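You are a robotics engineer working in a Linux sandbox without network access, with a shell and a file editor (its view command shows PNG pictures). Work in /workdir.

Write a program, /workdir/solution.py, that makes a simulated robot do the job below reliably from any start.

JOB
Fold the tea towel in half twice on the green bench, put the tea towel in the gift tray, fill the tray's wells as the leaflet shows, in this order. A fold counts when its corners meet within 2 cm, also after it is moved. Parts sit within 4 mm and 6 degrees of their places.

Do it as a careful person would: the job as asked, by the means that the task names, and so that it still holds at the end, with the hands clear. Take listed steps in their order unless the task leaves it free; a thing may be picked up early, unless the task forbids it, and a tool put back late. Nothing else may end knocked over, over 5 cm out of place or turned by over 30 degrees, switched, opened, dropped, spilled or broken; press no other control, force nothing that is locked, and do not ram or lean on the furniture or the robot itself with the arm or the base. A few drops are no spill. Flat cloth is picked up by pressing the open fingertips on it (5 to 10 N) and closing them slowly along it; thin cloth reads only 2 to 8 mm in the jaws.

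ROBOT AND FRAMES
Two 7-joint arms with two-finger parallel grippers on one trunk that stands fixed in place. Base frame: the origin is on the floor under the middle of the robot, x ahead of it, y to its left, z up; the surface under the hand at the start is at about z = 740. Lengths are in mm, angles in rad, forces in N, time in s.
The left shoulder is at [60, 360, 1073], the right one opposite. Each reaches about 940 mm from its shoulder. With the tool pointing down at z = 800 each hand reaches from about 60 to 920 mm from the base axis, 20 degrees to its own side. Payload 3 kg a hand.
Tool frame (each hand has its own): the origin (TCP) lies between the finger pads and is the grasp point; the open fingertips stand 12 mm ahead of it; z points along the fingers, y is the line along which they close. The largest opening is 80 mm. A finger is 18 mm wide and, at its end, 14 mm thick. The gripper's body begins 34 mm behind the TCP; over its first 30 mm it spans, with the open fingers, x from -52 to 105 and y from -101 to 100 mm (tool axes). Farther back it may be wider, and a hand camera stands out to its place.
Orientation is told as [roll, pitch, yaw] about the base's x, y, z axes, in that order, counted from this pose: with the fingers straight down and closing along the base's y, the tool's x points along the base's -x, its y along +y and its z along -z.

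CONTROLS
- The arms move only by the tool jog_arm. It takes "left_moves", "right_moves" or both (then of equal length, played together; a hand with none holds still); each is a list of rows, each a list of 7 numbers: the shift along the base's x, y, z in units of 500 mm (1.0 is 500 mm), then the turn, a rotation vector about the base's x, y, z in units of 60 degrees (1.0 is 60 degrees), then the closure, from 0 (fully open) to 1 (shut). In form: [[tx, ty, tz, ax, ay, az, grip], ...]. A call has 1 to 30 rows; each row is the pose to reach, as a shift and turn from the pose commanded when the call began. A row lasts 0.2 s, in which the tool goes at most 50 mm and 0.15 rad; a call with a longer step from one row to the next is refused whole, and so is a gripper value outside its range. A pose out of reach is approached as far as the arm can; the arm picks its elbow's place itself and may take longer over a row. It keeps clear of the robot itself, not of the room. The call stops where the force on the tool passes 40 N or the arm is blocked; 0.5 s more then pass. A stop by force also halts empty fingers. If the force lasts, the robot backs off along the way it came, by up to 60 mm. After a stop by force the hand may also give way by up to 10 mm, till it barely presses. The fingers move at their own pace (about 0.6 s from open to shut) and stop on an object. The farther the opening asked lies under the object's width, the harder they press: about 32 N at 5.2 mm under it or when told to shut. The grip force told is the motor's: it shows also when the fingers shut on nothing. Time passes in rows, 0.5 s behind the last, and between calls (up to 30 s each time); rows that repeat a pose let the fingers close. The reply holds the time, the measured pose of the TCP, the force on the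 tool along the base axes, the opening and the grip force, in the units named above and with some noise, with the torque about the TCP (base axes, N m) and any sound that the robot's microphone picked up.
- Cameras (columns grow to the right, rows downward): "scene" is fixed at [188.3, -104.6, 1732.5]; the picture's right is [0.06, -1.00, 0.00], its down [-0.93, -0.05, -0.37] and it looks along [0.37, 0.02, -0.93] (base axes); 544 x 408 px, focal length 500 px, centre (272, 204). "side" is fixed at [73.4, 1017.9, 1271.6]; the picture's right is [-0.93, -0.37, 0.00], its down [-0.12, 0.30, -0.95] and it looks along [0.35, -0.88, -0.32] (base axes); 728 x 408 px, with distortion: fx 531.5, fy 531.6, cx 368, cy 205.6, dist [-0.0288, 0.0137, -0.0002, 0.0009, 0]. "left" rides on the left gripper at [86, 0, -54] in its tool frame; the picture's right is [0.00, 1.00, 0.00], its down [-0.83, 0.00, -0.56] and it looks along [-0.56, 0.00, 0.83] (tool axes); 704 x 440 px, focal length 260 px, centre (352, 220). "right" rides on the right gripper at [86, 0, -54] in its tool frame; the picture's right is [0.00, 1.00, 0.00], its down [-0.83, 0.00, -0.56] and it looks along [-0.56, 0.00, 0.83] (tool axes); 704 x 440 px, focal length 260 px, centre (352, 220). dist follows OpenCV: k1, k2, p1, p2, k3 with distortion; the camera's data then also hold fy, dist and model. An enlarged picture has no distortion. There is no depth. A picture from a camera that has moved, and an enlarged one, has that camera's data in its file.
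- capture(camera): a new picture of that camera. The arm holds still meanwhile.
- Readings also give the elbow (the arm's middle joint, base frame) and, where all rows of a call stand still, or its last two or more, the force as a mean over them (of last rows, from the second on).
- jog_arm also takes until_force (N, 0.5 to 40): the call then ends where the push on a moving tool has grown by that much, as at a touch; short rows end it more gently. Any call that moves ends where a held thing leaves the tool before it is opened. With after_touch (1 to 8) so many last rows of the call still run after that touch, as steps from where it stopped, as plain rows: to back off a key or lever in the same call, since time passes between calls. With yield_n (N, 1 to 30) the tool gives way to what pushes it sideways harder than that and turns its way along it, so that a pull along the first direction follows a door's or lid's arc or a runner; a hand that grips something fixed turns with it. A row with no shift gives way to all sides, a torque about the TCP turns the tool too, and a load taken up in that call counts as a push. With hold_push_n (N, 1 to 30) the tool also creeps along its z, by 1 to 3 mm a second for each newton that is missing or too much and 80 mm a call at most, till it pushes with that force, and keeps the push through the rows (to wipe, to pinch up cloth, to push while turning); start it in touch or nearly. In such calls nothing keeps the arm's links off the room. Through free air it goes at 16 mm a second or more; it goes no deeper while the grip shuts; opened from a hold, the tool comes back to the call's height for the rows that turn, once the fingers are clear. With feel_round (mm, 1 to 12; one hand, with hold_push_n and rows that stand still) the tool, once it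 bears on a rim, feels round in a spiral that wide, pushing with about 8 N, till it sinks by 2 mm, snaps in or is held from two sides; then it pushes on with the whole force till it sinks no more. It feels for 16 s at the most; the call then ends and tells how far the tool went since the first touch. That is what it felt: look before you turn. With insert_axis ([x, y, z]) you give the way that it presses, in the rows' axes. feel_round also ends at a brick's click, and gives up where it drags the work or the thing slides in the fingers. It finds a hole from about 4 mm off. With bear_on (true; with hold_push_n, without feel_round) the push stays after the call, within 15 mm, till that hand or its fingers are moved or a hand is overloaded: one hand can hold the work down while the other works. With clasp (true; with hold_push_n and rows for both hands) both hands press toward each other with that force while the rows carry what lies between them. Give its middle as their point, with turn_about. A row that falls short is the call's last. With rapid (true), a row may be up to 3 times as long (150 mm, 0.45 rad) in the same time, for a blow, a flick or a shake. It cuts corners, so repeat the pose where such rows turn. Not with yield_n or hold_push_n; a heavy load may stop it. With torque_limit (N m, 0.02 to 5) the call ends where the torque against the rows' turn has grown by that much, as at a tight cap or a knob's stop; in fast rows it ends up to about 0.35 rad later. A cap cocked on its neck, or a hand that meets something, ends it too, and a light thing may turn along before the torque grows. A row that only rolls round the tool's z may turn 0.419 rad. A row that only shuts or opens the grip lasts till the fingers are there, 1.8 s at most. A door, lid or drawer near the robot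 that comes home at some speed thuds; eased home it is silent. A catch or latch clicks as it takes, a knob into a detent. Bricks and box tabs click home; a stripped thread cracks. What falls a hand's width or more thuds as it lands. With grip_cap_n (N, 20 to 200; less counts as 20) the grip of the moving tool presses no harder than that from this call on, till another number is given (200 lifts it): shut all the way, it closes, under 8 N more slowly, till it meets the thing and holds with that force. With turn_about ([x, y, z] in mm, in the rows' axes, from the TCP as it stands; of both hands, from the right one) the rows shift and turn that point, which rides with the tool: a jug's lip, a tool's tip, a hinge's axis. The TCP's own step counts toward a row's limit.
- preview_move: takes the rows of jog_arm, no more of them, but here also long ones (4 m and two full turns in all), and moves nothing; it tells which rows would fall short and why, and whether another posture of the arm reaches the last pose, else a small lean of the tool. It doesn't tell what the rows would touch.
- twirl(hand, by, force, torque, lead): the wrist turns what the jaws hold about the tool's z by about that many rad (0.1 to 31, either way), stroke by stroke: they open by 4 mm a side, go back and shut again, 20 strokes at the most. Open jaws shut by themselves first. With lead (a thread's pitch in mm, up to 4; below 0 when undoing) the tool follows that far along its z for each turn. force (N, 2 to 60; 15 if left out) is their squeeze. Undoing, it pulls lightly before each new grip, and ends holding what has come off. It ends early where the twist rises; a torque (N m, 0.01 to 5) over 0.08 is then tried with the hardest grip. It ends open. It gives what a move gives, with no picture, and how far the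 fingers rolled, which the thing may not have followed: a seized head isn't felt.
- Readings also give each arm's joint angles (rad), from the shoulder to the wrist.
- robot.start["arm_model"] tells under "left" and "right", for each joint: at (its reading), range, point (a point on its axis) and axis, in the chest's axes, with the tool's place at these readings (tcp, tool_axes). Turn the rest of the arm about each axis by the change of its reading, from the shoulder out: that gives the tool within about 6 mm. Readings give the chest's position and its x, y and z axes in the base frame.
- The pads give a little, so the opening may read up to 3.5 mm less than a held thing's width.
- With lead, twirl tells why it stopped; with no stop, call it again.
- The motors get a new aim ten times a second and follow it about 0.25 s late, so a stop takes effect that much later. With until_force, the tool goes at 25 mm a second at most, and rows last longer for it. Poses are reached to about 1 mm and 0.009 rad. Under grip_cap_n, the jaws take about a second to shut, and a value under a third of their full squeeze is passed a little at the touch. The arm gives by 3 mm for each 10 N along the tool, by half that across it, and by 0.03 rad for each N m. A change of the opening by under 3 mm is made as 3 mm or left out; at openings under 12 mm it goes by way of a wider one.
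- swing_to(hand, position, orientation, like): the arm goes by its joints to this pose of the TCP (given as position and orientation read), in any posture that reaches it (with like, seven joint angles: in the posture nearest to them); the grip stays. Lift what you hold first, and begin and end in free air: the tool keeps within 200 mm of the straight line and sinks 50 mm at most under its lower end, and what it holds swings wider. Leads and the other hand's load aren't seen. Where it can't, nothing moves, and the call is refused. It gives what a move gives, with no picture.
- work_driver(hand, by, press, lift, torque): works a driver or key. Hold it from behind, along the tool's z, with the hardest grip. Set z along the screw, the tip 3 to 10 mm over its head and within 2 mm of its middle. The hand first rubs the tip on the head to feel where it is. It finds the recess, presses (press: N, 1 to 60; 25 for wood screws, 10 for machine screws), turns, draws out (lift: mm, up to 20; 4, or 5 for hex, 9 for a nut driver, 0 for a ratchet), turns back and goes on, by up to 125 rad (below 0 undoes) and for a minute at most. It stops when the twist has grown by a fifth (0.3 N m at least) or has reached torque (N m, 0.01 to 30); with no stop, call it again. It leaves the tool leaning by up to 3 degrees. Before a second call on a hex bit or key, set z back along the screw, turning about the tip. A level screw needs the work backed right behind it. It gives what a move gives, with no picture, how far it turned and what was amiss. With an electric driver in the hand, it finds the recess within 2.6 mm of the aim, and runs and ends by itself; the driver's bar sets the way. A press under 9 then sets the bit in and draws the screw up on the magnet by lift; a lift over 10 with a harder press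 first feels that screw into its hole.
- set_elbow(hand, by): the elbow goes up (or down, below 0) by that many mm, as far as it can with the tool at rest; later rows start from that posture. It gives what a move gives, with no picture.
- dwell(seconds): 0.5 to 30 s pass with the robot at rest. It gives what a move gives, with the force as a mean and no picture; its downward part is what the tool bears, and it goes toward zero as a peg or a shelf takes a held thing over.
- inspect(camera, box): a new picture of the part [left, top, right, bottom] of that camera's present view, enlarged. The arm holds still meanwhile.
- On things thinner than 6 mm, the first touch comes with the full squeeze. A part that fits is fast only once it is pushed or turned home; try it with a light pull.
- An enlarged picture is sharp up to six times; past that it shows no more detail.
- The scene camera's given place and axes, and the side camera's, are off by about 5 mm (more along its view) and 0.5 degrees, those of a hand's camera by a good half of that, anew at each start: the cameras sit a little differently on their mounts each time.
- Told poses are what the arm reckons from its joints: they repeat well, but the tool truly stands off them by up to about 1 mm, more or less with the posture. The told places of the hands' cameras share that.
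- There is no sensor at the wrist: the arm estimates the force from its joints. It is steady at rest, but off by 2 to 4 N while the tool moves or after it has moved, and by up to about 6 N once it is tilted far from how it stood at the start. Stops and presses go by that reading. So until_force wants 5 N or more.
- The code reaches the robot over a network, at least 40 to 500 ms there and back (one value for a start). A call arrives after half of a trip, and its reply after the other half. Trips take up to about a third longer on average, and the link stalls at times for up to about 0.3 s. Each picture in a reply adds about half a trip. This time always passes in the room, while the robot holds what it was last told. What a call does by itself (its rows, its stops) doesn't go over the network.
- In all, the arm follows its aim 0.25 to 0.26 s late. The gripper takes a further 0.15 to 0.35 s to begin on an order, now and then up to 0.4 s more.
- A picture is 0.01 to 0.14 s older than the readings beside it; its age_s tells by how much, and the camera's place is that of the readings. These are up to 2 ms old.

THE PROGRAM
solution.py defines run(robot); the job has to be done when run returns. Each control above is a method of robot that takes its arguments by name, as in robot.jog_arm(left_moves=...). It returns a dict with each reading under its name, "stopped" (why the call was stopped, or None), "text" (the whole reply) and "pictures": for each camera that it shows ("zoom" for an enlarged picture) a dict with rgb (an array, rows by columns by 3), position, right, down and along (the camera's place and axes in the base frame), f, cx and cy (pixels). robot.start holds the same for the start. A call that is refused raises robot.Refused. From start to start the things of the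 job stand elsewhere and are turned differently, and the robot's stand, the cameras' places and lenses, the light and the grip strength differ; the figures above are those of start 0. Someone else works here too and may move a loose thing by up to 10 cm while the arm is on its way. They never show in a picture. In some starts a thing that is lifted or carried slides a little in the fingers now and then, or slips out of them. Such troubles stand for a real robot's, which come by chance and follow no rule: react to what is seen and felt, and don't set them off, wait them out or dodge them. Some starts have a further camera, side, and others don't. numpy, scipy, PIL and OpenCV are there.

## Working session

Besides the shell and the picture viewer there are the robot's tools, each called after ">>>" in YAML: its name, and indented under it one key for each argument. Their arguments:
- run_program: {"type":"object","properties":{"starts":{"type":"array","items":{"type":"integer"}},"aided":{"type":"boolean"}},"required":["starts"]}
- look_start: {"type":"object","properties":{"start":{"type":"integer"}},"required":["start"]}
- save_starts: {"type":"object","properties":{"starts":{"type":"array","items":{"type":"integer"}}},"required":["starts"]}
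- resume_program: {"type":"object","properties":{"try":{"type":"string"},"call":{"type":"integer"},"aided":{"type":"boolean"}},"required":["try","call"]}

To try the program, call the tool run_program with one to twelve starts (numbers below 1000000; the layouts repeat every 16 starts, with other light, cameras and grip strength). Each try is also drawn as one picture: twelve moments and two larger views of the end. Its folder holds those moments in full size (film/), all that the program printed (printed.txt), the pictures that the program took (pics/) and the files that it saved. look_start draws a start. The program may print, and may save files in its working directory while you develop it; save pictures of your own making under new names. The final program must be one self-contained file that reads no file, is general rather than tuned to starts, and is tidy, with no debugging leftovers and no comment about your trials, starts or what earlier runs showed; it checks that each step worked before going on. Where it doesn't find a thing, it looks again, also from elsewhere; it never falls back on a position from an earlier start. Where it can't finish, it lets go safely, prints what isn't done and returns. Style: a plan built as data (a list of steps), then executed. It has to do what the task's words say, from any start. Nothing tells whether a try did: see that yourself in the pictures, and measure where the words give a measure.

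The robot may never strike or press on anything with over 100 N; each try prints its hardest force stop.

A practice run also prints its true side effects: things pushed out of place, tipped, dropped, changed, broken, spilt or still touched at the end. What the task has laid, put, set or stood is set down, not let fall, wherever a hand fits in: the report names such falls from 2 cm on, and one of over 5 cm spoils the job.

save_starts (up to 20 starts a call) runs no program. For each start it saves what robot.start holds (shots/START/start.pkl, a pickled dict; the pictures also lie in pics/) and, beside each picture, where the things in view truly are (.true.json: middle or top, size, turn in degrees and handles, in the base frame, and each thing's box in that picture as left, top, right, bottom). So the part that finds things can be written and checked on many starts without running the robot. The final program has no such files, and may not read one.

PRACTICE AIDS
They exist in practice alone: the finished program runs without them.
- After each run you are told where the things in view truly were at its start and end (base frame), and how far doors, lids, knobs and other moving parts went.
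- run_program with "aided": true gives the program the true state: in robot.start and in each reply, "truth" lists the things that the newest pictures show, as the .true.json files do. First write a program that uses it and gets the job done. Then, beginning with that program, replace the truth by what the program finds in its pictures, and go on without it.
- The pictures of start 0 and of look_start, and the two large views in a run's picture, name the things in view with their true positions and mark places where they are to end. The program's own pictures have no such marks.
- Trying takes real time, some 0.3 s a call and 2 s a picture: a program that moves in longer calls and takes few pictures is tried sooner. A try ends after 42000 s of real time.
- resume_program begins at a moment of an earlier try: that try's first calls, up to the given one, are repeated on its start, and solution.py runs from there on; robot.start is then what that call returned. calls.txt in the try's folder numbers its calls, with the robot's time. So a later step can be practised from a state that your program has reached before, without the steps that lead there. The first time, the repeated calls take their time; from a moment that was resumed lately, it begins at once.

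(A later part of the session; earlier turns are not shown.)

```bash
cd /workdir; sed -n 300,540p src/f_job.py; cat exp/x1.py; cat exp/w1.py
```

```text
                self.arms.swing(hand, ends[hand])

    def over_the_edge(self, pair, y, length):
        """Lets the cloth hang down in front of the bench, whose edge smooths it as it is drawn in."""
        edge = pair.at(self.cell.near, y)
        turning = pair.at(max(pair.middle[0], 500), (pair.middle[1] + 2 * y) / 3, pair.angle / 2 + math.pi / 4)
        self.follow(pair.poses(100), turning.poses(length + 30), edge.poses(length + 30, -33, -0.3),
                    step=35, rest=3, within=25)
        self.check_hold(*HANDS)
        self.follow(edge.poses(length - 40, -33, -0.4), edge.poses(55, 10, -0.4), edge.poses(40, 50, -0.4), within=25)

    def draw_in(self, end):
        """Drags the cloth in and lets go low over the bench."""
        self.follow(end.poses(35, -40, -0.4), end.poses(17, 0, -0.4), step=25)
        self.check_hold(*HANDS)
        self.arms.set_jaws(40, *HANDS)
        self.follow(end.poses(26, 35, -0.4), end.poses(90, 35, -0.4), step=30, within=40)
        self.part(end)


class Spreader:
    """Opens the heap out between the hands, then lays it afresh and turns it over until it is flat."""

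    FLAP = 80.0         # of the hem that is left lying on top when the towel is turned over

    def __init__(self, towel):
        self.towel, self.cell, self.arms = towel, towel.cell, towel.arms
        self.choices = np.random.default_rng(0)
        self.doubled = 0    # how many times in a row the towel has hung in more than one layer

    def spread(self, passes=45):
        towel, done, troubles = self.towel, [], 0
        for count in range(passes):
            outline = towel.find()
            if (outline.lies_flat(np.interp(count, [6, 16], [0, 0.2])) and outline.lies_face_up()
                    and norm(outline.middle - towel.middle) < 90):
                return outline
            move = self.next_move(outline, done, troubles)
            try:
                move(outline, troubles)
                done, troubles = [] if move in (self.shake_out, self.open_out) else [*done, move], 0
            except Trouble as trouble:
                print(f'While spreading the towel: {trouble}.')
                troubles += 1
                towel.put_down()
                self.cell.rest(*HANDS)
        raise Trouble('the towel does not come to lie flat')

    def next_move(self, outline, done, troubles):
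        """Chooses by how the towel lies and by the moves done since it was opened out."""
        _, axis, length, width = outline.box()
        if (outline.middle[1] < self.towel.tray_side + 60 or outline.lies_folded()
                or self.doubled % 3 and troubles < 2 or troubles % 5 == 4):
            return self.shake_out
        if (troubles > 2 or len(done) > 16 or outline.area < 0.58 * LONG * SHORT or abs(axis[0]) > 0.45
                or not (436 if done else 395) < length < 495 or width < 195):
            return self.open_out
        if outline.lies_flat(0.2) and not outline.lies_face_up():
            return self.turn_over
        if done[-1:] == [self.lay_afresh]:
            return self.smooth
        if done[-1:] == [self.turn_over] and max(map(outline.bluntness, outline.corners()[:2])) > 0.1:
            return self.open_dog_ears
        if done[-1:] != [self.smooth] and self.hem_is_in_front(outline):
            return self.lay_afresh
        return self.open_out if done[-2:] == [self.turn_over] * 2 else self.turn_over

    def shake_out(self, outline, troubles):
        """Lifts the towel by its top layer alone, so that it falls open, and brings it to the free place."""
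        corner = outline.corner(unit(vec(-1, 1)))
        spot = outline.thickest() if troubles else corner + 65 * unit(outline.middle - corner)
        spot = spot + min(troubles, 2) * self.choices.uniform(-12, 12, 2)
        other, hand = HANDS if norm(spot - SHOULDER['right']) < REACH else HANDS[::-1]
        self.cell.rest(other)
        self.towel.pinch({hand: Pinch(spot, across(unit(spot - SHOULDER[hand])), 38.0, OUTWARDS[other])}, 12)
        self.arms.rise(150, hand)
        self.doubled = 0 if TWO_SHEETS < self.arms.width(hand) < FOUR_SHEETS else self.doubled + 1
        self.towel.put_down()

    # -- from a heap to a sheet

    def open_out(self, outline, troubles):
        """Hung from a tip, the towel ends in a true corner; hung from that, in the opposite one."""
        towel, tips, taut = self.towel, self.sharp_tips(outline), 0.0
        tip = tips[self.choices.integers(np.clip(troubles, 1, len(tips)))]
        if outline.area > 0.58 * LONG * SHORT:
            tip = self.trail(tip)[1]
        for _ in range(3):
            yaws, tip = self.trail(tip)
            if self.arms.aim['left'][1] - tip[0][1] > 335:
                taut = towel.stretch_and_lay({**yaws, **self.take_tips({'right': tip})}, -1, (22, 0), 510)
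                towel.let_go('left')
                outline = towel.overview(towel.middle)
                tip = self.upper_corner(outline)
                if taut > 470 and self.turn_open(outline, tip):
                    break
        self.doubled = int(taut < 370)
        towel.let_go(*HANDS)

    def sharp_tips(self, outline):
        """The outline's tips that the left hand gets to, the most corner-like one first."""
        tips = {tuple(tip.round(-1)): (tip, inwards)
                for tip, inwards in (outline.tip(heading(angle)) for angle in np.arange(12) * math.pi / 6)}
        return sorted(tips.values(), key=lambda tip: 70 * outline.fill(tip[0]) - norm(tip[0] - outline.middle)
                      + 3 * max(0, norm(tip[0] - SHOULDER['left']) - REACH)
                      + 3 * max(0, 270 - norm(tip[0] - SHOULDER['left']))
                      + 9 * max(0, self.cell.near + 10 - tip[0][0], tip[0][1] + 10 - self.cell.left_edge))

    def take_tips(self, tips, rise=0.0):
        """Gathers each tip from both sides, after a close look at it."""
        looks = {hand: nearest_turn(angle_of(inwards), easy_yaw(hand, tip), math.pi)
                 for hand, (tip, inwards) in tips.items()}
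        outlines = self.towel.close_look({hand: tip + 15 * inwards for hand, (tip, inwards) in tips.items()}, looks)
        pinches = {}
        for hand, (tip, inwards) in tips.items():
            tip, inwards = outlines[hand].tip(-inwards, tip, 45)
            spot, half = outlines[hand].cross_section(tip + 40 * inwards, across(inwards))
            if half >= 28:
                pinches[hand] = Pinch(spot, across(inwards), np.clip(2 * half - 22, 42, 80), inwards)
            else:
                pinches[hand] = Pinch(spot - 10 * inwards, across(inwards), 79.0, inwards, False)
        return self.towel.pinch(pinches, rise)

    def trail(self, tip):
        """Lays the towel out behind a tip that stays in the left hand; tells that hand's yaw and the last tip."""
        towel = self.towel
        towel.let_go(*HANDS)
        self.cell.rest('right')
        yaws = self.take_tips({'left': tip}, 6)
        end = pose((towel.middle[0], towel.right_y + 490), 0, yaws['left'])
        towel.lay('left', end, vec(0, 1), 490, 40)
        self.cell.travel(right=self.cell.viewpoint('right', end[:2] - vec(0, 420), 300, 0.8))
        return yaws, towel.outline('right').tip(vec(0, -1))

    def upper_corner(self, outline):
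        """Of the corners that the diagonal lay shows, the one whose stripes run on over the middle."""
        behind = self.towel.middle + (240, 20)
        corners = [outline.tip(unit(vec(1, 0) + 0.5 * OUTWARDS[hand]), behind, 315) for hand in HANDS]
        upper = outline.weave(vec(self.towel.hems[-1] + 117, (corners[0][0][1] + corners[1][0][1]) / 2))
        unlike = [abs(nearest_turn(outline.weave(tip + 55 * inwards) - upper, 0, math.pi / 2))
                  for tip, inwards in corners]
        return corners[int(np.argmin([max(u, 0.14) - 1e-4 * c[0][0] for u, c in zip(unlike, corners)]))]

    def turn_open(self, outline, corner):
        """Turns the upper corner over like a page and lays the towel from its long edge, if it has one."""
        towel = self.towel
        if corner[0][1] > towel.right_y + 240:
            tips, yaws = {'left': corner}, {'right': self.arms.aim['right'][3]}
            far_end = self.arms.aim['right'][:2] - vec(0, 35)
        else:
            tips, yaws = {'right': corner, 'left': outline.tip(vec(0, 1))}, {}
            far_end = tips['left'][0]
            towel.let_go('right')
        if norm(far_end - corner[0]) < 395:
            return False
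        yaws.update(self.take_tips(tips))
        towel.stretch_and_lay(yaws, 1, (-10, 40), 400)
        towel.unpleat({hand: 24 * OUTWARDS[hand] + (16, 0) for hand in HANDS})
        return True

    # -- from a sheet to a flat one

    def near_corners(self, outline):
        return {hand: outline.tip(unit(vec(-1, 0) + 0.8 * OUTWARDS[hand])) for hand in HANDS}

    def hem_is_in_front(self, outline):
        corners = self.near_corners(outline)
        hem = corners['left'][0] - corners['right'][0]
        return (395 < norm(hem) < 475 and abs(hem[0]) < 0.45 * hem[1]
                and min(tip[0] for tip, _ in corners.values()) > self.cell.near)

    def take_hem(self, outline, flap, inset, opening):
        """Pleats both ends of a line that runs this far from the near hem."""
        middle, axis, length, _ = outline.box()
        spots = []
        for out in -axis, axis:
            on_line = outline.edges(middle + out * (length / 2 - 60), across(axis))[1] - flap * across(axis)
            spots.append(outline.edges(on_line, out)[1] - inset * out)
        pair = Pair.through(*spots)
        self.towel.come_down(pair, opening)
        self.towel.take_hold(HANDS)
        return pair

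    def lay_afresh(self, outline, troubles):
        """Hangs the towel from its near hem and lays it again, with that hem over the bench's edge."""
        towel, flap = self.towel, 38.0 + 3 * troubles
        pair = self.take_hem(outline, flap, 30, 46.0 + 6 * troubles)
        edge, length = pair.at(self.cell.near, towel.middle[1]), SHORT - flap - 18
        towel.follow(pair.poses(length + 30), edge.poses(length + 30, length + 150), step=35, rest=3, within=25)
        towel.check_hold(*HANDS)
        towel.follow(edge.poses(length + 10, length + 145), edge.poses(length - 28, length + 37), edge.poses(65, 120),
                     edge.poses(55, 10, -0.3), edge.poses(35, -22, -0.3), within=20)
        towel.check_hold(*HANDS)
        self.arms.set_jaws(60, *HANDS)
        towel.follow(edge.poses(120, 30), within=40)
        self.draw_back(towel.overview(towel.middle))

    def draw_back(self, outline):
        """Slides the far corners back, so that the near hem comes in over the edge."""
        starts, strokes = {}, {}
        for hand, corner, out in zip(HANDS, outline.corners()[2:], outline.bisectors()[2:]):
            way = vec(np.clip(self.towel.hems[1] - corner[0], 80, 145), 0) + 3 * OUTWARDS[hand]
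            end = airborne(hand, corner - 25 * out + way, TOUCH)
            starts[hand] = shifted(end, *-way, 7 + 12 * norm(end[4:]))
            strokes[hand] = [(way * part, 0) for part in np.linspace(0.1, 1, 10)]
        self.cell.travel(opening=0, **starts)
        self.towel.press(strokes, 6.0)
        self.arms.rise(50, *HANDS)

    def iron(self, outline, left, right):
        """Ploughs these two corners open, presses them down and draws the towel taut between them."""
        arms, outs, glides = self.arms, {'left': outline.bisectors()[left], 'right': outline.bisectors()[right]}, {}
        corners = {hand: outline.corner(out) for hand, out in outs.items()}
        for hand, close in self.towel.close_look(corners, dict.fromkeys(HANDS, 0.0)).items():
            corner = close.corner(outs[hand], corners[hand])
            run_up, beyond = (60, 12) if close.bluntness(corner) > 0.1 else (20, -8)
            end = airborne(hand, corner + beyond * outs[hand], TOUCH)
            glides[hand] = [shifted(end, *-back * outs[hand], high + 12 * norm(end[4:]))
                            for back, high in ((run_up, 11), (14, 9), (0, 3.5))]
        self.cell.travel(opening=0, **{hand: glide[0] for hand, glide in glides.items()})
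        arms.move(step=8, **glides)
        self.towel.press({hand: [(out * slide, 0) for slide in (3, 6, 9, 12)] for hand, out in outs.items()}, 6.0)
        arms.rise(50, *HANDS)

    def open_dog_ears(self, outline, _):
        self.iron(outline, 1, 0)

    def smooth(self, outline, _):
        """Irons along both diagonals, or only in front while a far corner is tucked under."""
        tucked = max(map(outline.bluntness, outline.corners()[2:])) > 0.15
        for left, right in [(1, 0)] if tucked else [(2, 0), (1, 3)]:
            self.iron(outline, left, right)

    def turn_over(self, outline, troubles):
        """Turns what is tucked under to the top, where it falls open as the towel is laid."""
        towel, body = self.towel, SHORT - self.FLAP
        pair = self.take_hem(outline, self.FLAP, self.choices.uniform(18, 26), 54.0 + 6 * troubles)
        towel.over_the_edge(pair, towel.middle[1], body - 20)
        towel.draw_in(pair.at(towel.hems[-1] + body - 10, towel.middle[1]))
def seat_test(robot,j):
    k=j.packer; arms=k.arms; R=j.take_stock(); f=lambda v:np.round(v,1).tolist()
    cup=min((p for p in R.parts if p.kind is CUP and k.plan(R,p,R.tray.wells[2],TRAY_FLOOR)),key=lambda p:p.xy[0]); e=k.plan(R,cup,R.tray.wells[2],TRAY_FLOOR); place=e.place
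    def state():
        c=min(robot.T['copper cup'],key=lambda t:norm(t['centre'][:2]-place[:2])); return c['tilt'],f(c['centre'][:2]),f([t.get('top',t.get('centre')) for t in robot.T['gift tray']][0][:2])
    place[:2]=k.pinpoint(R.tray.wells[2],WELL_RIM,22.0,place[3],940); print(' well',f(place[:4])); k.bring(R,e); print(' pick',f(e.pick[:4]))
    for i,off in enumerate([(0,0),(1.3,0),(-1.3,0),(0,1.3),(0,-1.3),(2.4,0),(-2.4,0),(0,2.4),(0,-2.4),(3.6,0),(-3.6,0),(0,3.6),(0,-3.6)]):
        t=shifted(place,*off); arms.move(right=[at_height(p,place[2]+36) for p in (arms.aim['right'],t)],rest=1)
        if not i: j.cell.picture('right')
        err=arms.measured('right')-t; arms.move(step=4,options={'until_force':6},right=shifted(t,dz=-5)); m=arms.measured('right')-place
        print(' try',off,'err',f(err[:2]),f(err[4:]*50),'at',f(m[:3]),*state())
        if m[2]>3:
            t0=robot.t; s=arms.jog({'right':[(arms.aim['right'],0)]*5},hold_push_n=8,feel_round=4,insert_axis=[0,0,-1]); m=arms.measured('right')-place
            print('   feel',f(m[:3]),round(robot.t-t0),*state(),s,[l for l in arms.reading['text'].split('\n') if 'feel' in l or 'felt' in l or 'spiral' in l])
        if m[2]>3: arms.move(right=[shifted(arms.aim['right'],dz=6),shifted(place,dz=25)]); print('   again',k.lower(place))
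        arms.set_jaws(71,'right'); arms.move(right=[shifted(arms.aim['right'],dz=40)]); was=place[:2].copy()
        place[:2]=k.pinpoint(place[:2],TRAY_FLOOR+60,CUP.radius,place[3],890); print('   seen',f(place[:2]-was),*state())
        arms.move(right=[shifted(place,dz=30),place],step=20,rest=1); arms.set_jaws(0,'right')
    k.release()
def drag_test(robot,j):
    k=j.packer; arms=k.arms; f=lambda v:np.round(v,1).tolist(); R=j.take_stock()
    fl=[p for p in R.parts if p.kind is FLASK][0]; e=k.plan_aside(R,fl); k.bring(R,e); place=e.place; print(' place',f(place))
    def state(tag): t=robot.T['pocket flask'][0]; print(' ',tag,t['tilt'],f(t['centre']-arms.measured('right')[:3]),t['foot_top_z'],f(arms.force('right')),arms.reading['right_torque'],arms.width('right'))
    for up in 7,6,7:
        arms.move(right=[shifted(place,dz=up),shifted(place,200,0,up)],rest=1); j.cell.picture('right'); state('held')
        arms.set_jaws(38,'right'); arms.set_jaws(0,'right'); state('slid')
        arms.move(right=shifted(place,0,0,up-(up==6)*0.7),rest=1); j.cell.picture('right'); state('dragged')
        state(f'lower {k.lower(place):.1f}')
        for _ in range(4):
            if robot.T['pocket flask'][0]['tilt']<4: break
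            arms.move(step=4,rest=1,right=shifted(arms.aim['right'],12)); state('back'); j.cell.picture('right')
        arms.set_jaws(55,'right'); arms.move(right=arms.aim['right'],rest=5); state('free')
        arms.move(right=shifted(arms.aim['right'],dz=40)); place[:2]=robot.T['pocket flask'][0]['centre'][:2]
        arms.move(right=[shifted(place,dz=40),place],step=20,rest=1); arms.set_jaws(0,'right')
    k.release()
def towel_test(robot,j,full):
    def layers(tag):
        q=robot.cor[S['order']]; d=(q-q[0])[:,:2]; f=lambda v:','.join(f'{x:.0f}' for x in v); print(f" >{tag} y{f(d[1:,1])} x{f(d[1:,0])} z{f(q[:,2]-740)} {gap(robot)[:6]}")
    S={}
    def first(*a): q=robot.cor; i=np.argsort(q[:,1]); R,L=sorted(i[:2],key=lambda k:-q[k,2]),sorted(i[2:],key=lambda k:q[k,2]); S['order']=L+R
    hook(Folder,'fold_again',before=first); hook(Folder,'stroke_down',before=lambda f,p:(S.update(end=p),layers('laid')),after=lambda *a:layers('fold'))
    hook(Towel,'rake',after=lambda r,t,h,*a:print(' rake',[t.arms.width(h) for h in HANDS]))
    def low_look(o,floor):
        c=o.corner(unit(vec(-1,1))); j.cell.travel(opening=80,right=j.cell.viewpoint('right',c+(15,0),112+floor-BENCH,math.pi/2,1.9)); j.cell.picture('right')
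    j.clear_bench(); j.spread(); j.fold_once(); t,arms=j.towel,j.cell.arms
    o=j.folder.fold_again(j.outline); low_look(o,BENCH); p=S['end'].closer(-3)
    def settle(tag): arms.rise(40,'right'); arms.move(right=arms.aim['right'],rest=4); layers(tag)
    j.cell.travel(opening=0,right=p.poses(14,-17)['right']); t.press({'right':[(vec(0,0),0)]*22},25.0); layers('under'); settle('press')
    j.cell.travel(opening=38,right=p.poses(14,-8)['right']); t.press({'right':[(vec(0,0),w) for w in (38,32,26,20,*((12,4,0) if full else (16,)))]},9.0); layers(f"ridge{arms.width('right')}")
    t.press({'right':[(vec(0,0),w) for w in (*((6,13,20) if full else ()),26,32,38,44,50)]},9.0); settle('pleat')
    o=t.packet(o.middle,BENCH); low_look(o,BENCH); o=j.folder.put_in_tray(o,j.relief.tray); layers('tray'); low_look(o,TRAY_FLOOR)
def run(robot):
    robot,S,true=spied(robot,520); j=Job(robot); x=np.array(robot.start['left_position'])
    Job.is_in_the_way=lambda s,p:p.xy[1]>s.towel.right_y-150 or p.xy[1]>s.towel.tray_side-60 and p.xy[0]-s.cell.near<440 or p.kind is FLASK and p.xy[0]-s.cell.near<430 and p.xy[1]>s.relief.tray.compartment[1]-200
    try:
        j.look_round()
        if min(norm(x-(529,317,1081)),norm(x-(503,263,1078)))<3:
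            for test in seat_test,drag_test:
                try: test(robot,j)
                except Exception: print('CRASH',traceback.format_exc()[-600:]); j.let_go()
        else: towel_test(robot,j,int(x[0])%2)
    except Enough: print('enough')
    except Exception: print('CRASH',traceback.format_exc()[-600:])
real_run=run
def run(robot):
    robot,S,true=spied(robot,PAR.get('cap',1300))
    hook(Towel,'rake',after=lambda r,t,h,*a:print(' rake',[t.arms.width(h) for h in HANDS],round(t.cell.near)))
    def zoomed(o,t,xy,floor):
        u,v=t.cell.picture('right').pixels([*o.corner(unit(vec(-1,1)))+(25,-25),floor+4])
        with contextlib.suppress(robot.Refused): robot.inspect(camera='right',box=[int(u-88),max(0,int(v-55)),int(u+88),min(439,int(v+55))])
    hook(Towel,'packet',after=zoomed)
    def layers(tag):
        q=robot.cor[S['order']]; d=(q-q[0])[:,:2]; f=lambda v:','.join(f'{x:.0f}' for x in v); print(f" >{tag} y{f(d[1:,1])} x{f(d[1:,0])} z{f(q[:,2]-740)} {gap(robot)[:6]}")
    def first(*a): q=robot.cor; i=np.argsort(q[:,1]); R,L=sorted(i[:2],key=lambda k:-q[k,2]),sorted(i[2:],key=lambda k:q[k,2]); S['order']=L+R
    hook(Folder,'fold_again',before=first,after=lambda *a:layers('fold'))
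    hook(Folder,'stroke_down',before=lambda *a:layers('laid'))
    hook(Folder,'plough',after=lambda r,f,*a:layers(f"plough {f.arms.width('left')} {f.arms.width('right')}"))
    hook(Folder,'put_in_tray',after=lambda *a:layers('tray'))
    hook(Arms,'can_follow',after=lambda r,*a:r or print(' cannot'))
    def vary(*a):
        if PAR.get('vary'): g=np.random.default_rng(robot.n); v={k:x[g.integers(len(x))] for k,x in PAR['vary'].items()}; [setattr(Folder,k,x) for k,x in v.items()]; print(' rake',list(map(int,np.hstack(list(v.values())))))
    hook(Folder,'fold_once',before=vary)
    def again(r,j):
        if robot.t<PAR.get('again',0): raise Trouble('again')
    act=PLAN[6].action
    PLAN[6]=PLAN[6]._replace(action=lambda j:again(act(j),j))
    try: real_run(robot)
    except Enough: print('enough')
    except Exception: print('CRASH',traceback.format_exc()[-600:])
```

```bash
cd /workdir; ls -d runs/164* 2>/dev/null || ls; for d in $(ls -d */164_start* 2>/dev/null); do echo $d; grep -E '^ >|rake|CRASH|enough' $d/printed.txt; done; cat pc.py; cat dev.py
```

```text
runs/164_start122
runs/164_start128
runs/164_start132
runs/164_start133
runs/164_start135
runs/164_start138
runs/164_start139
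runs/164_start140
runs/164_start142
runs/164_start144
runs/164_start148
runs/164_start151
runs/164_start122
runs/164_start128
runs/164_start132
runs/164_start133
runs/164_start135
runs/164_start138
runs/164_start139
runs/164_start140
runs/164_start142
runs/164_start144
runs/164_start148
runs/164_start151
from pk import *
def wave(o,spot,r,ax):
    off=o.view.xy-spot; w=np.exp(-2*(off**2).sum(-1)/r**2)*(o.depth>3); c=w>0.02
    b=o.view.blue[c]-np.average(o.view.blue[c],weights=w[c]); sd=np.sqrt(np.average(b**2,weights=w[c]))
    a=angle_of(ax)+np.linspace(-.1,.1,9); z=(w[c]*b)@np.exp(2j*math.pi/CHECK*off[c]@[np.cos(a),np.sin(a)])/w[c].sum()/sd
    z=z[np.argmax(abs(z))]; return abs(z),np.angle(z)*CHECK/2/math.pi
for run in sys.argv[1:]:
  for n,p,fl,c in packets(run):
    if gap(c)>100: continue
    o=out(p,fl); m,ax,L,W=o.box(); ax=ax*np.sign(ax[0]); ac=across(ax); ln=lambda p,d:round(norm(np.subtract(*o.edges(p,d,20))))
    side=o.edges(m-85*ax,ac,20)[1]; hem=o.edges(m+55*ac,ax,20)[0]; cor=side+ax*((hem-side)@ax); s=cor+50*ax-50*ac
    (a1,p1),(a2,p2)=wave(o,s,60,ac),wave(o,s,60,ax); (a3,_),(a4,_)=wave(o,m-40*ax,140,ac),wave(o,m-40*ax,140,ax)
    q=c[np.argsort(c[:,2])]; f=lambda v:','.join(f'{x:.0f}' for x in v)
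    print(f"{n:9} G{gap(c):2.0f} {L:.0f}x{W:.0f} w{ln(m-85*ax,ac)},{ln(m+85*ax,ac)} l{ln(m+55*ac,ax)},{ln(m-55*ac,ax)} a{a1:.2f},{a2:.2f} A{a3:.2f},{a4:.2f} ph{p1:.0f},{p2:.0f} | y{f((q[:,:2]-cor)@ac)} x{f((q[:,:2]-cor)@ax)} z{q[-1,2]-q[0,2]:.0f}")
import glob,re,os,sys,json
from common import load_pic, sheet, truth
import numpy as np, cv2
for f in sorted(glob.glob('/workdir/src/[a-y]_*.py')): exec(compile(open(f).read(),f,'exec'))
def pics(run,name=''):
    return [f for f in sorted(glob.glob(f'/workdir/runs/{run}/pics/*.png')) if name in os.path.basename(f)]
def P(f,opening=80): return Picture(load_pic(f),opening)
def rgb_top(p,v,z=742):
    at=(p.pixels(np.dstack([v.xy,np.full(v.xy.shape[:2],z)]))-0.5).clip(-9999,9999).astype(np.float32)
    return cv2.remap(np.ascontiguousarray(p.rgb),at,None,cv2.INTER_LINEAR)
def outline(im,m,c=(255,0,0)):
    im=np.ascontiguousarray(im); cs,_=cv2.findContours(m.astype(np.uint8),cv2.RETR_LIST,cv2.CHAIN_APPROX_NONE); cv2.drawContours(im,cs,-1,c,1); return im
def mark(im,v,xy,c=(255,255,0),r=3):
    i=(np.asarray(xy)[:2]-v.low)/v.step; cv2.circle(im,(int(round(i[1])),int(round(i[0]))),int(r),c,1)
def up(im,text=''):
    im=np.ascontiguousarray(im[::-1,::-1]); cv2.putText(im,text,(3,14),0,0.45,(255,255,0)); return im
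def tr(s,name): return [t for t in truth(s%16) if t['name']==name]
def pic_at(r,c):
    L=[l.split() for l in open(f'/workdir/runs/{r}/log.txt') if l[0].isdigit()]
    caps=[int(l[0]) for l in L if l[1] in('capture','inspect')]
    return pics(r)[caps.index(int(c))-len(caps)]
def bench_of(r):
    t=tr(int(r.split('start')[1]),'green bench')[0]['top']; return t[0]-365,t[1]
def dpics(s,run='028'):
    return [f for f in sorted(glob.glob(f'/workdir/data/{run}_start{s}/pics/*.png')) if not os.path.basename(f).startswith('000')]
DS=[1,2,3,5,7,8,10,11,12,14]
def caps(r,pat,a=0,b=1e9): return [int(l.split()[0]) for l in open(f'/workdir/runs/{r}/log.txt') if l[0].isdigit() and 'capture' in l and pat in l and a<=int(l.split()[0])<=b]
def surveys(r):
    c=caps(r,'take_stock>survey'); return np.split(c,np.nonzero(np.diff(c)>4)[0]+1)
```

```bash
cd /workdir; ls runs/164_start132; for s in 132 133 138 142 144; do echo $s; grep -hE '^ >|^ rake|CRASH|enough' runs/164_start$s/log.txt; done; cat pk.py; cat exp/dbg.py exp/common.py | head -120
```

```text
calls.txt
film
film.png
log.txt
pics
printed.txt
solution.py
views.png
132
133
138
142
144
"""packets of some runs: (name, picture, floor, true corners)"""
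from dev import *
def packets(run):
    for d in sorted(glob.glob(f'/workdir/runs/{run}_start*')):
        r=d.split('/')[-1]; L=open(d+'/log.txt').read().split('\n'); cor=None; prev=''
        for i,l in enumerate(L[:-1]):
            if L[i+1].startswith('      ['): cor=np.array([m.split() for m in re.findall(r'\[([^\]]*)\]',L[i+1])],float)
            if 'packet>outline' in l:
                tray='put_in_tray>packet' in l and 'plough' in prev; prev=''
                if 'fold_again' in l or tray: yield f"{r.split('start')[1]}#{l.split()[0]}"+'t'*tray,P(pic_at(r,l.split()[0])),744 if tray else 740,cor
            if 'plough' in l and l[0].isdigit(): prev='plough'
def gap(c): return np.linalg.norm(c[:,None]-c[None],axis=-1).max()
def out(p,floor):
    m=p.on_level(p.centre+(0,45),floor); return Outline(TopView(p,m-230,m+230,floor+4,1.0))
if __name__=='__main__':
    ims=[]
    for n,p,fl,c in packets(sys.argv[1]):
        if gap(c)>100 or len(sys.argv)>2 and not re.search(sys.argv[2],n): continue
        o=out(p,fl); m=o.box()[0]; v=TopView(p,m-(135,100),m+(135.5,100.5),step=1.0); im=np.clip(rgb_top(p,v,fl+4)*1.25,0,255).astype(np.uint8)
        for q in c: mark(im,v,q,(255,0,0),2)
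        ims.append(up(im,f'{n} G{gap(c):.0f}')[:270,:200])
    ims+=[ims[0]*0]*(-len(ims)%7)
    cv2.imwrite('v/a.png',np.vstack([np.hstack(ims[i:i+7]) for i in range(0,len(ims),7)])[...,::-1])

import traceback
class Spy:
    """development only: logs every call"""
    def __init__(s,robot):
        s.r=robot; s.Refused=robot.Refused; s.t=0; s.start=robot.start; s.n=0; s.log=open('log.txt','w'); s.cor=None; s.T={}; s.note(robot.start,'start')
    def note(s,l,name):
        f=lambda v:'['+' '.join(f'{x:.0f}' for x in v)+']'
        st=[x.name for x in traceback.extract_stack()[4:-2] if x.name not in('jog','move','go','call','run','picture','<lambda>','g','real_run')]
        t=f"{s.n} {name} {'>'.join(st[-3:])}"
        s.t=l.get('time',s.t)
        if 'time' in l: t+=f" t={l['time']:.0f} {l['stopped'] or ''}"+''.join(f" | {h[0]} {f(l[h+'_position'])} F{f(l[h+'_ft_force'])} w{l[h+'_width']} J{','.join(f'{x:.1f}' for x in np.array(l[h+'_joint angles'])[[0,1,2,4,6]])}" for h in ('left','right'))
        if 'out of reach' in l.get('text',''): t+=' REACH '+' '.join(x for x in l['text'].split('\n') if 'out of reach' in x)[:200]
        tt={}
        for th in l.get('truth',[]) or []:
            tt.setdefault(th['name'],[]).append(th)
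            if th['name']=='tea towel':
                c=np.array(th['own_corners'])
                if s.cor is None or np.abs(c-s.cor).max()>1: t+='\n      '+' '.join(f(x) for x in c)+f" open {th['lies_open']} top {th['top_z']}"
                s.cor=c; s.open=th['lies_open']
        s.T.update(tt)
        s.log.write(t+'\n'); s.log.flush()
    def __getattr__(s,name):
        def call(**k):
            s.n+=1; l=getattr(s.r,name)(**k); s.note(l,name); return l
        return call
    def say(s,tag):
        c=s.cor
        t=f"#{s.n} {tag} open {s.open} z{c[:,2].astype(int)-740} sides {[round(norm(c[i]-c[(i+1)%4])) for i in range(4)]} diag {round(norm(c[0]-c[2]))} {round(norm(c[1]-c[3]))}"
        print(t); s.log.write(t+'\n'); s.log.flush()
def spy_views(robot,t):
    views=[]; pic=t.cell.picture; last={}
    def picture(h): last['p']=pic(h); return last['p']
    t.cell.picture=picture
    def keep(o,tag):
        p=last['p']; m=o.box()[0]; v=TopView(p,m-(200,265),m+(200,265),step=2.0)
        at=(p.pixels(np.dstack([v.xy,np.full(v.xy.shape[:2],742)]))-0.5).clip(-9999,9999).astype(np.float32)
        im=np.clip(cv2.remap(np.ascontiguousarray(p.rgb),at,None,cv2.INTER_LINEAR)*1.2,0,255).astype(np.uint8)[:200,:265].copy()
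        if robot.cor is not None:
            for c in robot.cor: i=(c[:2]-v.low)/2; cv2.circle(im,(int(i[1]),int(i[0])),3,(255,0,0),-1)
        im=np.ascontiguousarray(im[::-1,::-1]); cv2.putText(im,f'#{robot.n} {tag}',(3,12),0,0.42,(255,255,0)); views.append(im)
        cv2.imwrite('views.png',np.hstack(views)[...,::-1])
    return keep
class Enough(BaseException): pass
def flat(robot):
    c=robot.cor; i=np.argsort(c[:,0]); n=c[i[:2]][np.argsort(c[i[:2],1])]; f=c[i[2:]][np.argsort(c[i[2:],1])]; d=lambda a,b:norm((a-b)[:2])
    return f"N{450-d(*n):.0f} F{450-d(*f):.0f} R{320-d(n[0],f[0]):.0f} L{320-d(n[1],f[1]):.0f} z{(np.r_[n[:,2],f[:,2]]-741).astype(int).tolist()}".replace(', ',',')
def gap(robot):
    c=robot.cor; d=np.sort(np.linalg.norm(c[:,None]-c[None],axis=-1)[np.triu_indices(4,1)])
    if d[-1]>200: o=c[np.argsort(c[:,1])]; return f"GAPS {d[0]:.0f} {d[1]:.0f} "+' '.join(str((q[np.argmax(q[:,2])]-q[np.argmin(q[:,2])]).round().astype(int).tolist()) for q in (o[:2],o[2:])).replace(', ',',')
    o=c[np.argsort(c[:,2])]; return f"GAP {d[-1]:.0f} "+str((o-vec(*c.mean(0)[:2],740)).round().astype(int).tolist()).replace(', ',',')
def hook(obj,name,before=None,after=None):
    f=getattr(obj,name)
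    def g(*a,**k):
        if before: before(*a,**k)
        r=f(*a,**k)
        if after: after(r,*a,**k)
        return r
    setattr(obj,name,g)
def spied(robot,cap=1e9):
    """development only: logs the steps against the truth"""
    robot=Spy(robot); global print
    print=lambda *a:(robot.log.write(f'## #{robot.n} {robot.t:.0f}s '+' '.join(str(x) for x in a).replace('\n','').replace('array','')+'\n'),robot.log.flush())
    np.set_printoptions(precision=1,suppress=True); S={'last':'start'}
    def keep(t,o,tag):
        S['keep'](o,tag)
    def init(r,t,*a): S['keep']=spy_views(robot,t)
    hook(Towel,'__init__',after=init)
    true=lambda f:f(robot) if robot.cor is not None else ''
    def found(o,t):
        _,_,L,W=o.box(); print(f"{S['last']} {L:.0f}x{W:.0f} a{o.area/1440:.0f} k{max(o.fill(c,30) for c in o.corners()):.1f}".replace(', ',','),true(flat),'FLAT'*bool(o.lies_flat())); keep(t,o,S['last'])
        if robot.t>cap: raise Enough
    hook(Towel,'find',after=found)
    for n in 'open_out','turn_over','lay_afresh','shake_out','smooth','open_dog_ears': hook(Spreader,n,before=lambda *a,n=n:S.update(last=n))
    hook(Spreader,'trail',after=lambda r,s,*a:print(f" diag h{s.arms.aim['left'][1]-r[1][0][1]:.0f}")); hook(Towel,'stretch_and_lay',after=lambda r,*a:print(f' diag {r:.0f}'))
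    def sized(j,fold,*a):
        S['last']=fold.split()[-1 if 'tray' in fold else 1]; o=j.outline; m,ax,L,W=o.box(); ax=ax*np.sign(ax[0]); ln=lambda p,d:round(norm(np.subtract(*o.edges(p,d,20))))
        try: more='' if 'first' in fold else f"w{ln(m-85*ax,across(ax))},{ln(m+85*ax,across(ax))} l{ln(m+55*across(ax),ax)},{ln(m-55*across(ax),ax)}"
        except Trouble: more='?'
        print(S['last'],f'{L:.0f}x{W:.0f}',more,true(gap),np.round(m-j.relief.tray.compartment) if 'tray' in fold else ''); keep(j.towel,j.outline,S['last'])
    hook(Job,'check_size',before=sized)
    hook(Towel,'over_the_edge',before=lambda t,*a:print(' pleats',[t.arms.width(h) for h in HANDS]))
    hook(Towel,'stretch_and_lay',before=lambda t,*a:print(' pleats',[t.arms.width(h) for h in HANDS]))
    hook(Towel,'take_hold',after=lambda r,t,h,*a,**k:print(' gath',[round(t.gathered[x]) for x in h]))
    hook(Packer,'lower',after=lambda r,k,*a:print(f' lower {k.errand.part.kind.name} {r:.1f} up{k.errand.way[:,2].max()-k.errand.pick[2]:.0f}'))
    hook(Packer,'survey',after=lambda r,k:len(r.parts)==4 or print('survey only',[p.kind.name for p in r.parts]))
    return robot,S,true
def resumed(robot,near,by,cap=1e9):
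    robot,S,true=spied(robot,cap); j=Job(robot); c=j.cell; c.near,c.left_edge,c.right_edge=near,by+640,by-640; c.arms.opening.update(left=80,right=80)
    T=Tray.__new__(Tray); T.strip=vec(near+170,by-382); T.along=vec(1,0); T.compartment=T.strip+(0,139); T.wells=[T.strip+(1.5-i)*WELL_PITCH*T.along for i in range(4)]
    j.tray=T; j.towel=Towel(c,T); j.spreader,j.folder=Spreader(j.towel),Folder(j.towel)
    return robot,j,true
SIDE56=None
def side(robot,xyz,half,cam=None):
    d=cam or SIDE56; v=np.asarray(xyz,float)-d['position']; z=v@d['along']; u=d['cx']+d['f']*(v@d['right'])/z; w=d['cy']+d['f']*(v@d['down'])/z; h=d['f']*half/z
    try: robot.inspect(camera='side',box=[max(0,int(u-h*1.4)),max(0,int(w-h)),min(727,int(u+h*1.4)),min(407,int(w+h))])
    except robot.Refused as e: print('side',e)
def rel(robot,T,tag):
    """corners in the frame of the hands: ahead of their line, and outwards of the nearer / left hand"""
    l,r=(T.arms.measured(h)[:2] for h in HANDS); u=unit(l-r); c=robot.cor; wide=norm(l-r)>250
    out=[[(q[:2]-l)@-across(u),max((q[:2]-l)@u,(r-q[:2])@u) if wide else (q[:2]-l)@u,q[2]-740] for q in c]
    print(' ',tag,str(np.round(out).astype(int).tolist()).replace(', ',','),'top',int(robot.T['tea towel'][0]['top_z']-740))
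def watch(robot):
    hook(Towel,'land',before=lambda t,*a:rel(robot,t,'pleated'),after=lambda r,t,*a:rel(robot,t,'landed'))
    hook(Towel,'check_hold',before=lambda t,*a:rel(robot,t,'held'))
```

```bash
cd /workdir; for s in 132 133 138 142 144; do echo $s; grep -hE '^##.*( >| rake|CRASH|enough)' runs/164_start$s/log.txt | cut -c3-; done; python pc.py 164; for d in runs/163_start*; do echo $d; grep -hE '^##.*( >laid| >fold| >tray| rake|second|tray [0-9])' $d/log.txt | cut -c3- ; done | head -150
```

```text
132
 #204 475s  rake [3.2, 5.1]
 #208 483s  >laid y2,4,-10 x1,9,10 z1,2,9,23 GAP 26
 #213 493s  >fold y2,6,-2 x1,4,8 z1,2,5,14 GAP 15
 #221 516s  >under y3,6,-1 x2,3,8 z0,1,2,3 GAP 9 
 #223 519s  >press y2,6,-2 x1,4,8 z1,2,4,13 GAP 15
 #226 527s  >ridge19.8 y3,5,-17 x1,2,8 z1,2,4,4 GAP 23
 #230 534s  >pleat y3,6,-5 x1,4,6 z1,2,4,7 GAP 12
 #257 600s  >tray y0,7,-10 x-1,10,12 z5,6,9,11 GAP 17
133
 #212 581s  rake [3.0, 3.4]
 #216 591s  >laid y-15,26,-11 x-5,9,4 z1,3,15,29 GAP 45
 #221 603s  >fold y-15,37,2 x-5,7,1 z1,3,11,6 GAP 54
 #229 630s  >under y-14,37,2 x-4,7,1 z1,1,11,3 GAP 53
 #231 633s  >press y-15,37,3 x-5,7,0 z1,3,11,6 GAP 54
 #234 644s  >ridge2.3 y-14,37,-20 x-5,6,5 z1,2,11,3 GAP 58
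 #238 652s  >pleat y-14,38,1 x-5,4,-2 z1,3,11,6 GAP 53
 #265 740s  >tray y-2,48,16 x-3,9,3 z5,6,17,9 GAP 53
138
 #225 530s  rake [2.9, 4.9]
 #229 538s  >laid y1,5,-1 x-1,0,2 z1,4,5,18 GAP 17
 #233 547s  >fold y1,6,3 x0,-4,1 z1,3,2,11 GAP 11
 #241 571s  >under y2,6,4 x-1,-6,1 z0,1,2,3 GAP 9 
 #243 573s  >press y2,6,4 x-1,-4,1 z1,3,2,11 GAP 11
 #246 581s  >ridge15.7 y2,6,-3 x0,-5,2 z0,1,3,3 GAP 11
 #250 587s  >pleat y1,6,5 x-1,-5,1 z1,3,2,10 GAP 10
 #278 660s  >tray y3,7,3 x0,1,3 z5,7,7,15 GAP 11
142
 #242 573s  rake [3.4, 3.4]
 #246 583s  >laid y-4,7,-19 x-2,8,19 z5,5,16,18 GAP 30
 #250 592s  >fold y-4,0,-40 x-1,8,16 z3,4,16,17 GAP 45
 #258 615s  >under y-3,-2,-40 x-1,6,14 z5,6,14,5 GAP 42
 #260 618s  >press y-3,0,-41 x-1,6,15 z4,5,10,17 GAP 46
 #263 627s  >ridge8.4 y-4,4,-49 x-1,8,15 z3,3,11,4 GAP 54
 #267 634s  >pleat y-4,8,-41 x-1,9,9 z4,4,12,6 GAP 49
 #293 699s  >tray y-3,33,-34 x-2,11,1 z8,10,13,8 GAP 68
144
 #239 548s  rake [2.6, 4.1]
 #243 558s  >laid y-1,1,-3 x2,9,17 z1,3,23,21 GAP 26
 #248 568s  >fold y-1,10,4 x2,7,14 z1,3,9,10 GAP 17
 #257 594s  >under y0,10,5 x2,8,15 z0,1,2,3 GAP 16
 #259 597s  >press y0,11,5 x2,8,15 z1,3,9,11 GAP 19
 #262 606s  >ridge2.2 y0,10,-9 x2,8,16 z1,2,10,3 GAP 22
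 #266 613s  >pleat y2,12,8 x1,7,13 z1,2,7,9 GAP 17
 #286 664s  >tray y2,8,-3 x0,13,14 z5,6,13,12 GAP 17
132#216   G16 238x178 w177,168 l228,236 a0.35,0.36 A0.34,0.35 ph-13,-11 | y-17,-14,-12,-20 x2,3,7,10 z13
132#257t  G17 241x175 w169,165 l239,224 a0.26,0.33 A0.30,0.32 ph-17,-6 | y-19,-19,-12,-29 x2,1,13,14 z6
133#224   G54 235x189 w186,169 l220,230 a0.22,0.39 A0.22,0.37 ph8,-18 | y-40,-55,-38,-3 x-2,-7,-1,5 z10
133#265t  G53 238x181 w178,168 l224,222 a0.19,0.38 A0.27,0.36 ph14,-17 | y-57,-59,-41,-9 x-6,-9,-3,4 z12
138#236   G10 241x167 w165,165 l228,235 a0.38,0.38 A0.34,0.37 ph-8,-13 | y-11,-10,-5,-8 x2,1,-1,3 z10
138#278t  G11 232x167 w162,158 l228,221 a0.37,0.38 A0.36,0.37 ph-6,-12 | y-16,-13,-9,-13 x-2,-2,-1,1 z10
142#253   G45 235x174 w171,171 l222,230 a0.19,0.36 A0.14,0.34 ph-9,-17 | y-10,-14,-11,-51 x0,-1,8,13 z14
142#293t  G68 238x173 w172,169 l218,221 a0.26,0.31 A0.15,0.28 ph-0,15 | y-72,-38,-41,-5 x-7,-8,-10,3 z5
144#252   G17 239x172 w169,169 l231,235 a0.38,0.36 A0.35,0.35 ph-10,-7 | y-13,-14,-3,-10 x3,5,10,17 z9
144#286t  G17 241x169 w160,161 l238,222 a0.30,0.33 A0.26,0.32 ph-14,-4 | y-12,-10,-17,-6 x3,3,16,16 z8
runs/163_start127
 #397 959s  rake [43, 35]
 #416 1015s  rake [3.0, 6.7] 328
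 #420 1023s  >laid y-4,4,-7 x-4,2,8 z1,2,17,22 GAP 24
 #431 1043s  >fold y-3,11,1 x-4,2,6 z1,2,6,8 GAP 16
 #431 1043s second 242x170 w169,166 l226,237 GAP 16 [[-1,-2,1],[-5,-5,2],[1,9,6],[5,-1,8]] 
 #473 1133s  >tray y-1,18,2 x-6,12,14 z5,7,11,11 GAP 26
 #473 1133s tray 248x174 w174,168 l245,220 GAP 26 [[-5,-5,5],[-11,-6,7],[9,-3,11],[7,13,11]] [-2.  0.]
runs/163_start128
 #205 457s  rake [43, 35]
 #224 511s  rake [3.0, 3.4] 328
 #228 519s  >laid y-4,7,-4 x-2,12,1 z1,6,17,8 GAP 21
 #238 538s  >fold y-3,20,6 x-2,6,2 z1,4,12,4 GAP 26
 #238 538s second 242x178 w174,172 l226,233 GAP 26 [[-2,-6,1],[0,0,4],[-4,-9,4],[4,14,12]] 
 #243 549s second 237x179 a28 k2.4 N446 F435 R310 L299 z[3,0,3,11] 
 #403 971s  rake [43, 35]
 #422 1026s  rake [3.0, 8.4] 328
 #426 1034s  >laid y1,0,-18 x2,8,16 z5,6,6,28 GAP 33
 #437 1055s  >fold y1,1,-6 x1,6,12 z3,4,5,19 GAP 21
 #437 1055s second 238x174 w172,168 l230,235 GAP 21 [[-5,1,3],[-4,2,4],[1,2,5],[7,-5,19]] 
 #442 1067s second 237x169 a27 k2.2 N449 F441 R307 L315 z[2,3,18,4] 
runs/163_start130
 #468 1168s  rake [39, 32]
 #486 1219s  rake [2.3, 4.0] 428
 #490 1227s  >laid y3,2,-15 x1,17,18 z1,5,13,29 GAP 37
 #500 1244s  >fold y4,4,-3 x0,15,11 z1,5,12,15 GAP 19
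 #500 1244s second 241x169 w165,166 l233,238 GAP 19 [[-6,-1,1],[-6,3,5],[8,3,12],[4,-4,15]] 
 #504 1254s second 240x168 a27 k2.2 N446 F442 R309 L305 z[0,4,14,11] 
runs/163_start131
 #441 1119s  rake [43, 35]
 #459 1174s  rake [3.1, 4.2] 428
 #463 1184s  >laid y-4,-14,-17 x1,8,8 z1,6,23,22 GAP 28
 #473 1202s  >fold y-3,3,-6 x0,1,1 z1,6,17,14 GAP 16
 #473 1202s second 235x171 w166,165 l226,231 GAP 16 [[0,2,1],[0,-2,6],[0,-4,14],[0,4,17]] 
 #513 1296s  >tray y-1,2,-8 x0,12,9 z5,9,23,16 GAP 22
 #513 1296s tray 239x172 w167,170 l233,221 GAP 22 [[-5,2,5],[-5,1,9],[4,-6,16],[7,4,23]] [-3. -6.]
runs/163_start132
 #185 430s  rake [39, 32]
 #204 483s  rake [2.6, 2.9] 232
 #208 492s  >laid y-5,-23,-200 x1,8,125 z4,6,16,14 GAPS 5
 #218 510s  >fold y-3,-26,-204 x-1,6,116 z4,5,10,14 GAPS 3
 #218 510s second 240x207 w150,148 l234,143 GAPS 3 25 [110,-178,4] [-1,-3,1] 
 #218 510s Could not fold the towel in half again: after the second fold the towel measures 240 by 207 mm.
 #223 521s second 243x207 a27 k2.5 N447 F241 R87 L293 z[4,3,13,9] 
 #572 1414s  rake [43, 35]
 #590 1466s  rake [3.5, 4.5] 232
 #594 1475s  >laid y3,-13,-13 x0,1,3 z2,5,20,21 GAP 23
 #604 1492s  >fold y2,-3,-5 x0,-1,1 z1,4,16,15 GAP 15
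 #604 1492s second 237x175 w174,168 l230,233 GAP 15 [[0,2,1],[0,4,4],[1,-4,15],[-1,-2,16]] 
 #609 1504s second 236x170 a27 k2.2 N445 F445 R317 L318 z[15,3,14,0] 
runs/163_start133
 #194 513s  rake [43, 35]
 #213 574s  rake [3.0, 11.8] 380
 #217 584s  >laid y-2,3,-168 x0,-2,103 z2,4,8,12 GAPS 3
 #227 604s  >fold y-2,5,24 x0,-3,21 z1,3,5,10 GAP 34
 #227 604s second 236x171 w169,163 l223,232 GAP 34 [[-4,-7,1],[-4,-9,3],[-8,-2,5],[16,17,10]] 
 #278 739s  >tray y3,7,-3 x0,4,13 z6,7,11,14 GAP 16
 #278 739s tray 234x167 w159,149 l231,216 GAP 16 [[-4,-2,6],[-4,1,7],[0,5,11],[9,-5,14]] [11. -1.]
 #283 754s tray 238x196 a29 k2.8 N447 F437 R307 L314 z[5,6,13,10] 
runs/163_start135
 #225 482s  rake [43, 35]
 #244 536s  rake [3.0, 5.3] 276
 #248 544s  >laid y-2,-14,-15 x0,1,4 z1,6,24,20 GAP 27
 #258 562s  >fold y-2,3,-5 x1,8,5 z1,4,16,12 GAP 17
 #258 562s second 240x173 w171,160 l225,237 GAP 17 [[-4,1,1],[-2,-1,4],[2,-4,12],[4,4,16]] 
 #299 645s  >tray y2,0,-8 x2,8,2 z5,8,22,14 GAP 19
 #299 645s tray 235x175 w173,160 l230,229 GAP 19 [[-3,2,5],[-1,4,8],[-1,-6,14],[5,2,22]] [  1. -14.]
 #304 657s tray 243x189 a30 k2.4 N442 F444 R310 L317 z[13,4,21,7] 
 #527 1221s  rake [43, 35]
 #545 1274s  rake [3.2, 8.3] 276
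 #549 1283s  >laid y2,-6,-12 x0,4,8 z5,7,21,22 GAP 22
 #559 1300s  >fold y2,3,-3 x-1,1,3 z5,7,13,14 GAP 10
 #559 1300s second 236x174 w170,169 l226,233 GAP 10 [[-1,0,5],[-2,2,7],[0,2,13],[2,-4,14]] 
 #602 1393s  >tray y3,4,-7 x-2,6,4 z8,11,18,15 GAP 12
 #602 1393s tray 236x173 w172,159 l234,227 GAP 12 [[-2,0,8],[-4,3,11],[2,-7,15],[4,4,18]] [ 0. -7.]
runs/163_start137
 #390 944s  rake [43, 35]
 #409 1000s  rake [2.9, 3.1] 428
 #413 1010s  >laid y1,-19,-21 x2,10,9 z1,6,25,24 GAP 32
 #423 1028s  >fold y3,-4,-11 x1,7,6 z1,5,21,17 GAP 22
 #423 1028s second 235x173 w170,161 l225,233 GAP 22 [[-4,3,1],[-2,6,5],[2,-8,17],[4,-1,21]] 
 #464 1122s  >tray y5,0,-6 x1,11,8 z5,9,26,22 GAP 24
 #464 1122s tray 240x172 w165,165 l236,224 GAP 24 [[-5,0,5],[-4,5,9],[3,-6,22],[6,0,26]] [-1. -8.]
runs/163_start138
 #243 550s  rake [43, 35]
 #261 602s  rake [3.8, 4.9] 284
 #265 610s  >laid y1,-1,-12 x2,6,11 z1,2,11,23 GAP 27
 #276 630s  >fold y2,1,0 x1,2,12 z1,2,4,12 GAP 16
 #276 630s second 235x171 w169,168 l226,232 GAP 16 [[-4,-1,1],[-3,1,2],[-2,0,4],[8,-1,12]] 
 #323 738s  >tray y0,5,-3 x0,10,11 z5,7,10,15 GAP 15
 #323 738s tray 233x169 w168,167 l232,225 GAP 15 [[-5,0,5],[-5,0,7],[5,4,10],[6,-4,15]] [ 4. -9.]
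 #328 750s tray 253x195 a30 k2.3 N450 F442 R309 L309 z[4,6,14,9] 
runs/163_start139
 #220 538s  rake [43, 35]
 #238 593s  rake [3.0, 5.1] 424
 #242 601s  >laid y0,-5,-20 x0,4,4 z1,6,11,22 GAP 29
 #252 620s  >fold y-1,-3,-11 x-1,-2,0 z1,6,6,12 GAP 16
 #252 620s second 234x172 w171,171 l227,232 GAP 16 [[1,4,1],[0,3,6],[-1,1,6],[1,-7,12]] 
 #293 716s  >tray y0,2,-8 x-2,1,-1 z5,10,11,10 GAP 10
 #293 716s tray 242x168 w142,154 l232,233 GAP 10 [[0,2,5],[0,-6,10],[-2,2,10],[2,4,11]] [-2. -8.]
 #298 730s tray 256x202 a30 k2.2 N442 F448 R312 L316 z[9,9,4,10] 
 #424 1087s  rake [39, 32]
 #442 1144s  rake [2.3, 11.5] 424
 #446 1153s  >laid y3,0,-210 x2,10,107 z1,4,8,4 GAPS 5
 #456 1171s  >fold y3,2,-204 x2,7,114 z1,2,5,3 GAPS 4
 #456 1171s second 233x214 w172,162 l228,199 GAPS 4 6 [114,-204,2] [5,-1,3] 
 #456 1171s Could not fold the towel in half again: after the second fold the towel measures 233 by 214 mm.
 #460 1182s second 235x210 a28 k2.3 N446 F218 R86 L315 z[0,1,2,4] 
runs/163_start140
 #223 539s  rake [39, 32]
 #242 595s  rake [3.4, 4.4] 284
 #246 604s  >laid y2,3,1 x-1,-4,-1 z2,4,19,19 GAP 18
 #256 623s  >fold y2,8,6 x-1,-7,-4 z1,3,12,12 GAP 15
 #256 623s second 243x171 w165,170 l230,235 GAP 15 [[3,-4,1],[2,-2,3],[-4,4,12],[-1,2,12]] 
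 #297 721s second 246x186 a29 k2.2 N449 F447 R316 L316 z[15,14,6,8] 
runs/163_start142
 #262 609s  rake [43, 35]
 #280 662s  rake [5.0, 1.9] 376
 #290 690s  rake [7.0, 2.9] 376
 #294 698s  >laid y6,4,-19 x2,2,11 z3,5,7,19 GAP 30
 #304 716s  >fold y7,6,-9 x-1,-1,14 z3,6,8,8 GAP 22
 #304 716s second 236x170 w167,164 l223,231 GAP 22 [[-3,-1,3],[-4,6,6],[11,-10,8],[-4,5,8]] 
 #308 726s second 240x168 a26 k2.2 N449 F433 R299 L313 z[7,5,7,2] 
 #448 1102s  rake [43, 35]
 #466 1156s  rake [3.6, 3.8] 376
 #470 1164s  >laid y-1,-6,-14 x-2,4,9 z1,5,23,16 GAP 23
 #480 1182s  >fold y-1,1,-10 x-2,3,8 z1,5,18,13 GAP 18
 #480 1182s second 233x177 w174,166 l228,231 GAP 18 [[-2,2,1],[-4,2,5],[6,-8,13],[1,4,18]] 
 #484 1192s second 235x172 a27 k2.3 N448 F438 R307 L317 z[4,0,12,17] 
 #566 1402s  rake [43, 35]
 #584 1455s  rake [2.9, 4.3] 376
 #588 1463s  >laid y3,-2,-16 x2,7,5 z4,5,9,26 GAP 28
 #598 1481s  >fold y3,3,2 x1,2,3 z1,2,4,15 GAP 14
 #598 1481s second 240x170 w164,168 l226,236 GAP 14 [[-2,-2,1],[0,1,2],[0,1,4],[2,0,15]] 
 #642 1579s  >tray y2,-2,1 x1,3,1 z5,6,8,22 GAP 17
 #642 1579s tray 235x167 w164,163 l228,230 GAP 17 [[-1,0,5],[0,2,6],[2,-2,8],[0,1,22]] [ -1. -18.]
```

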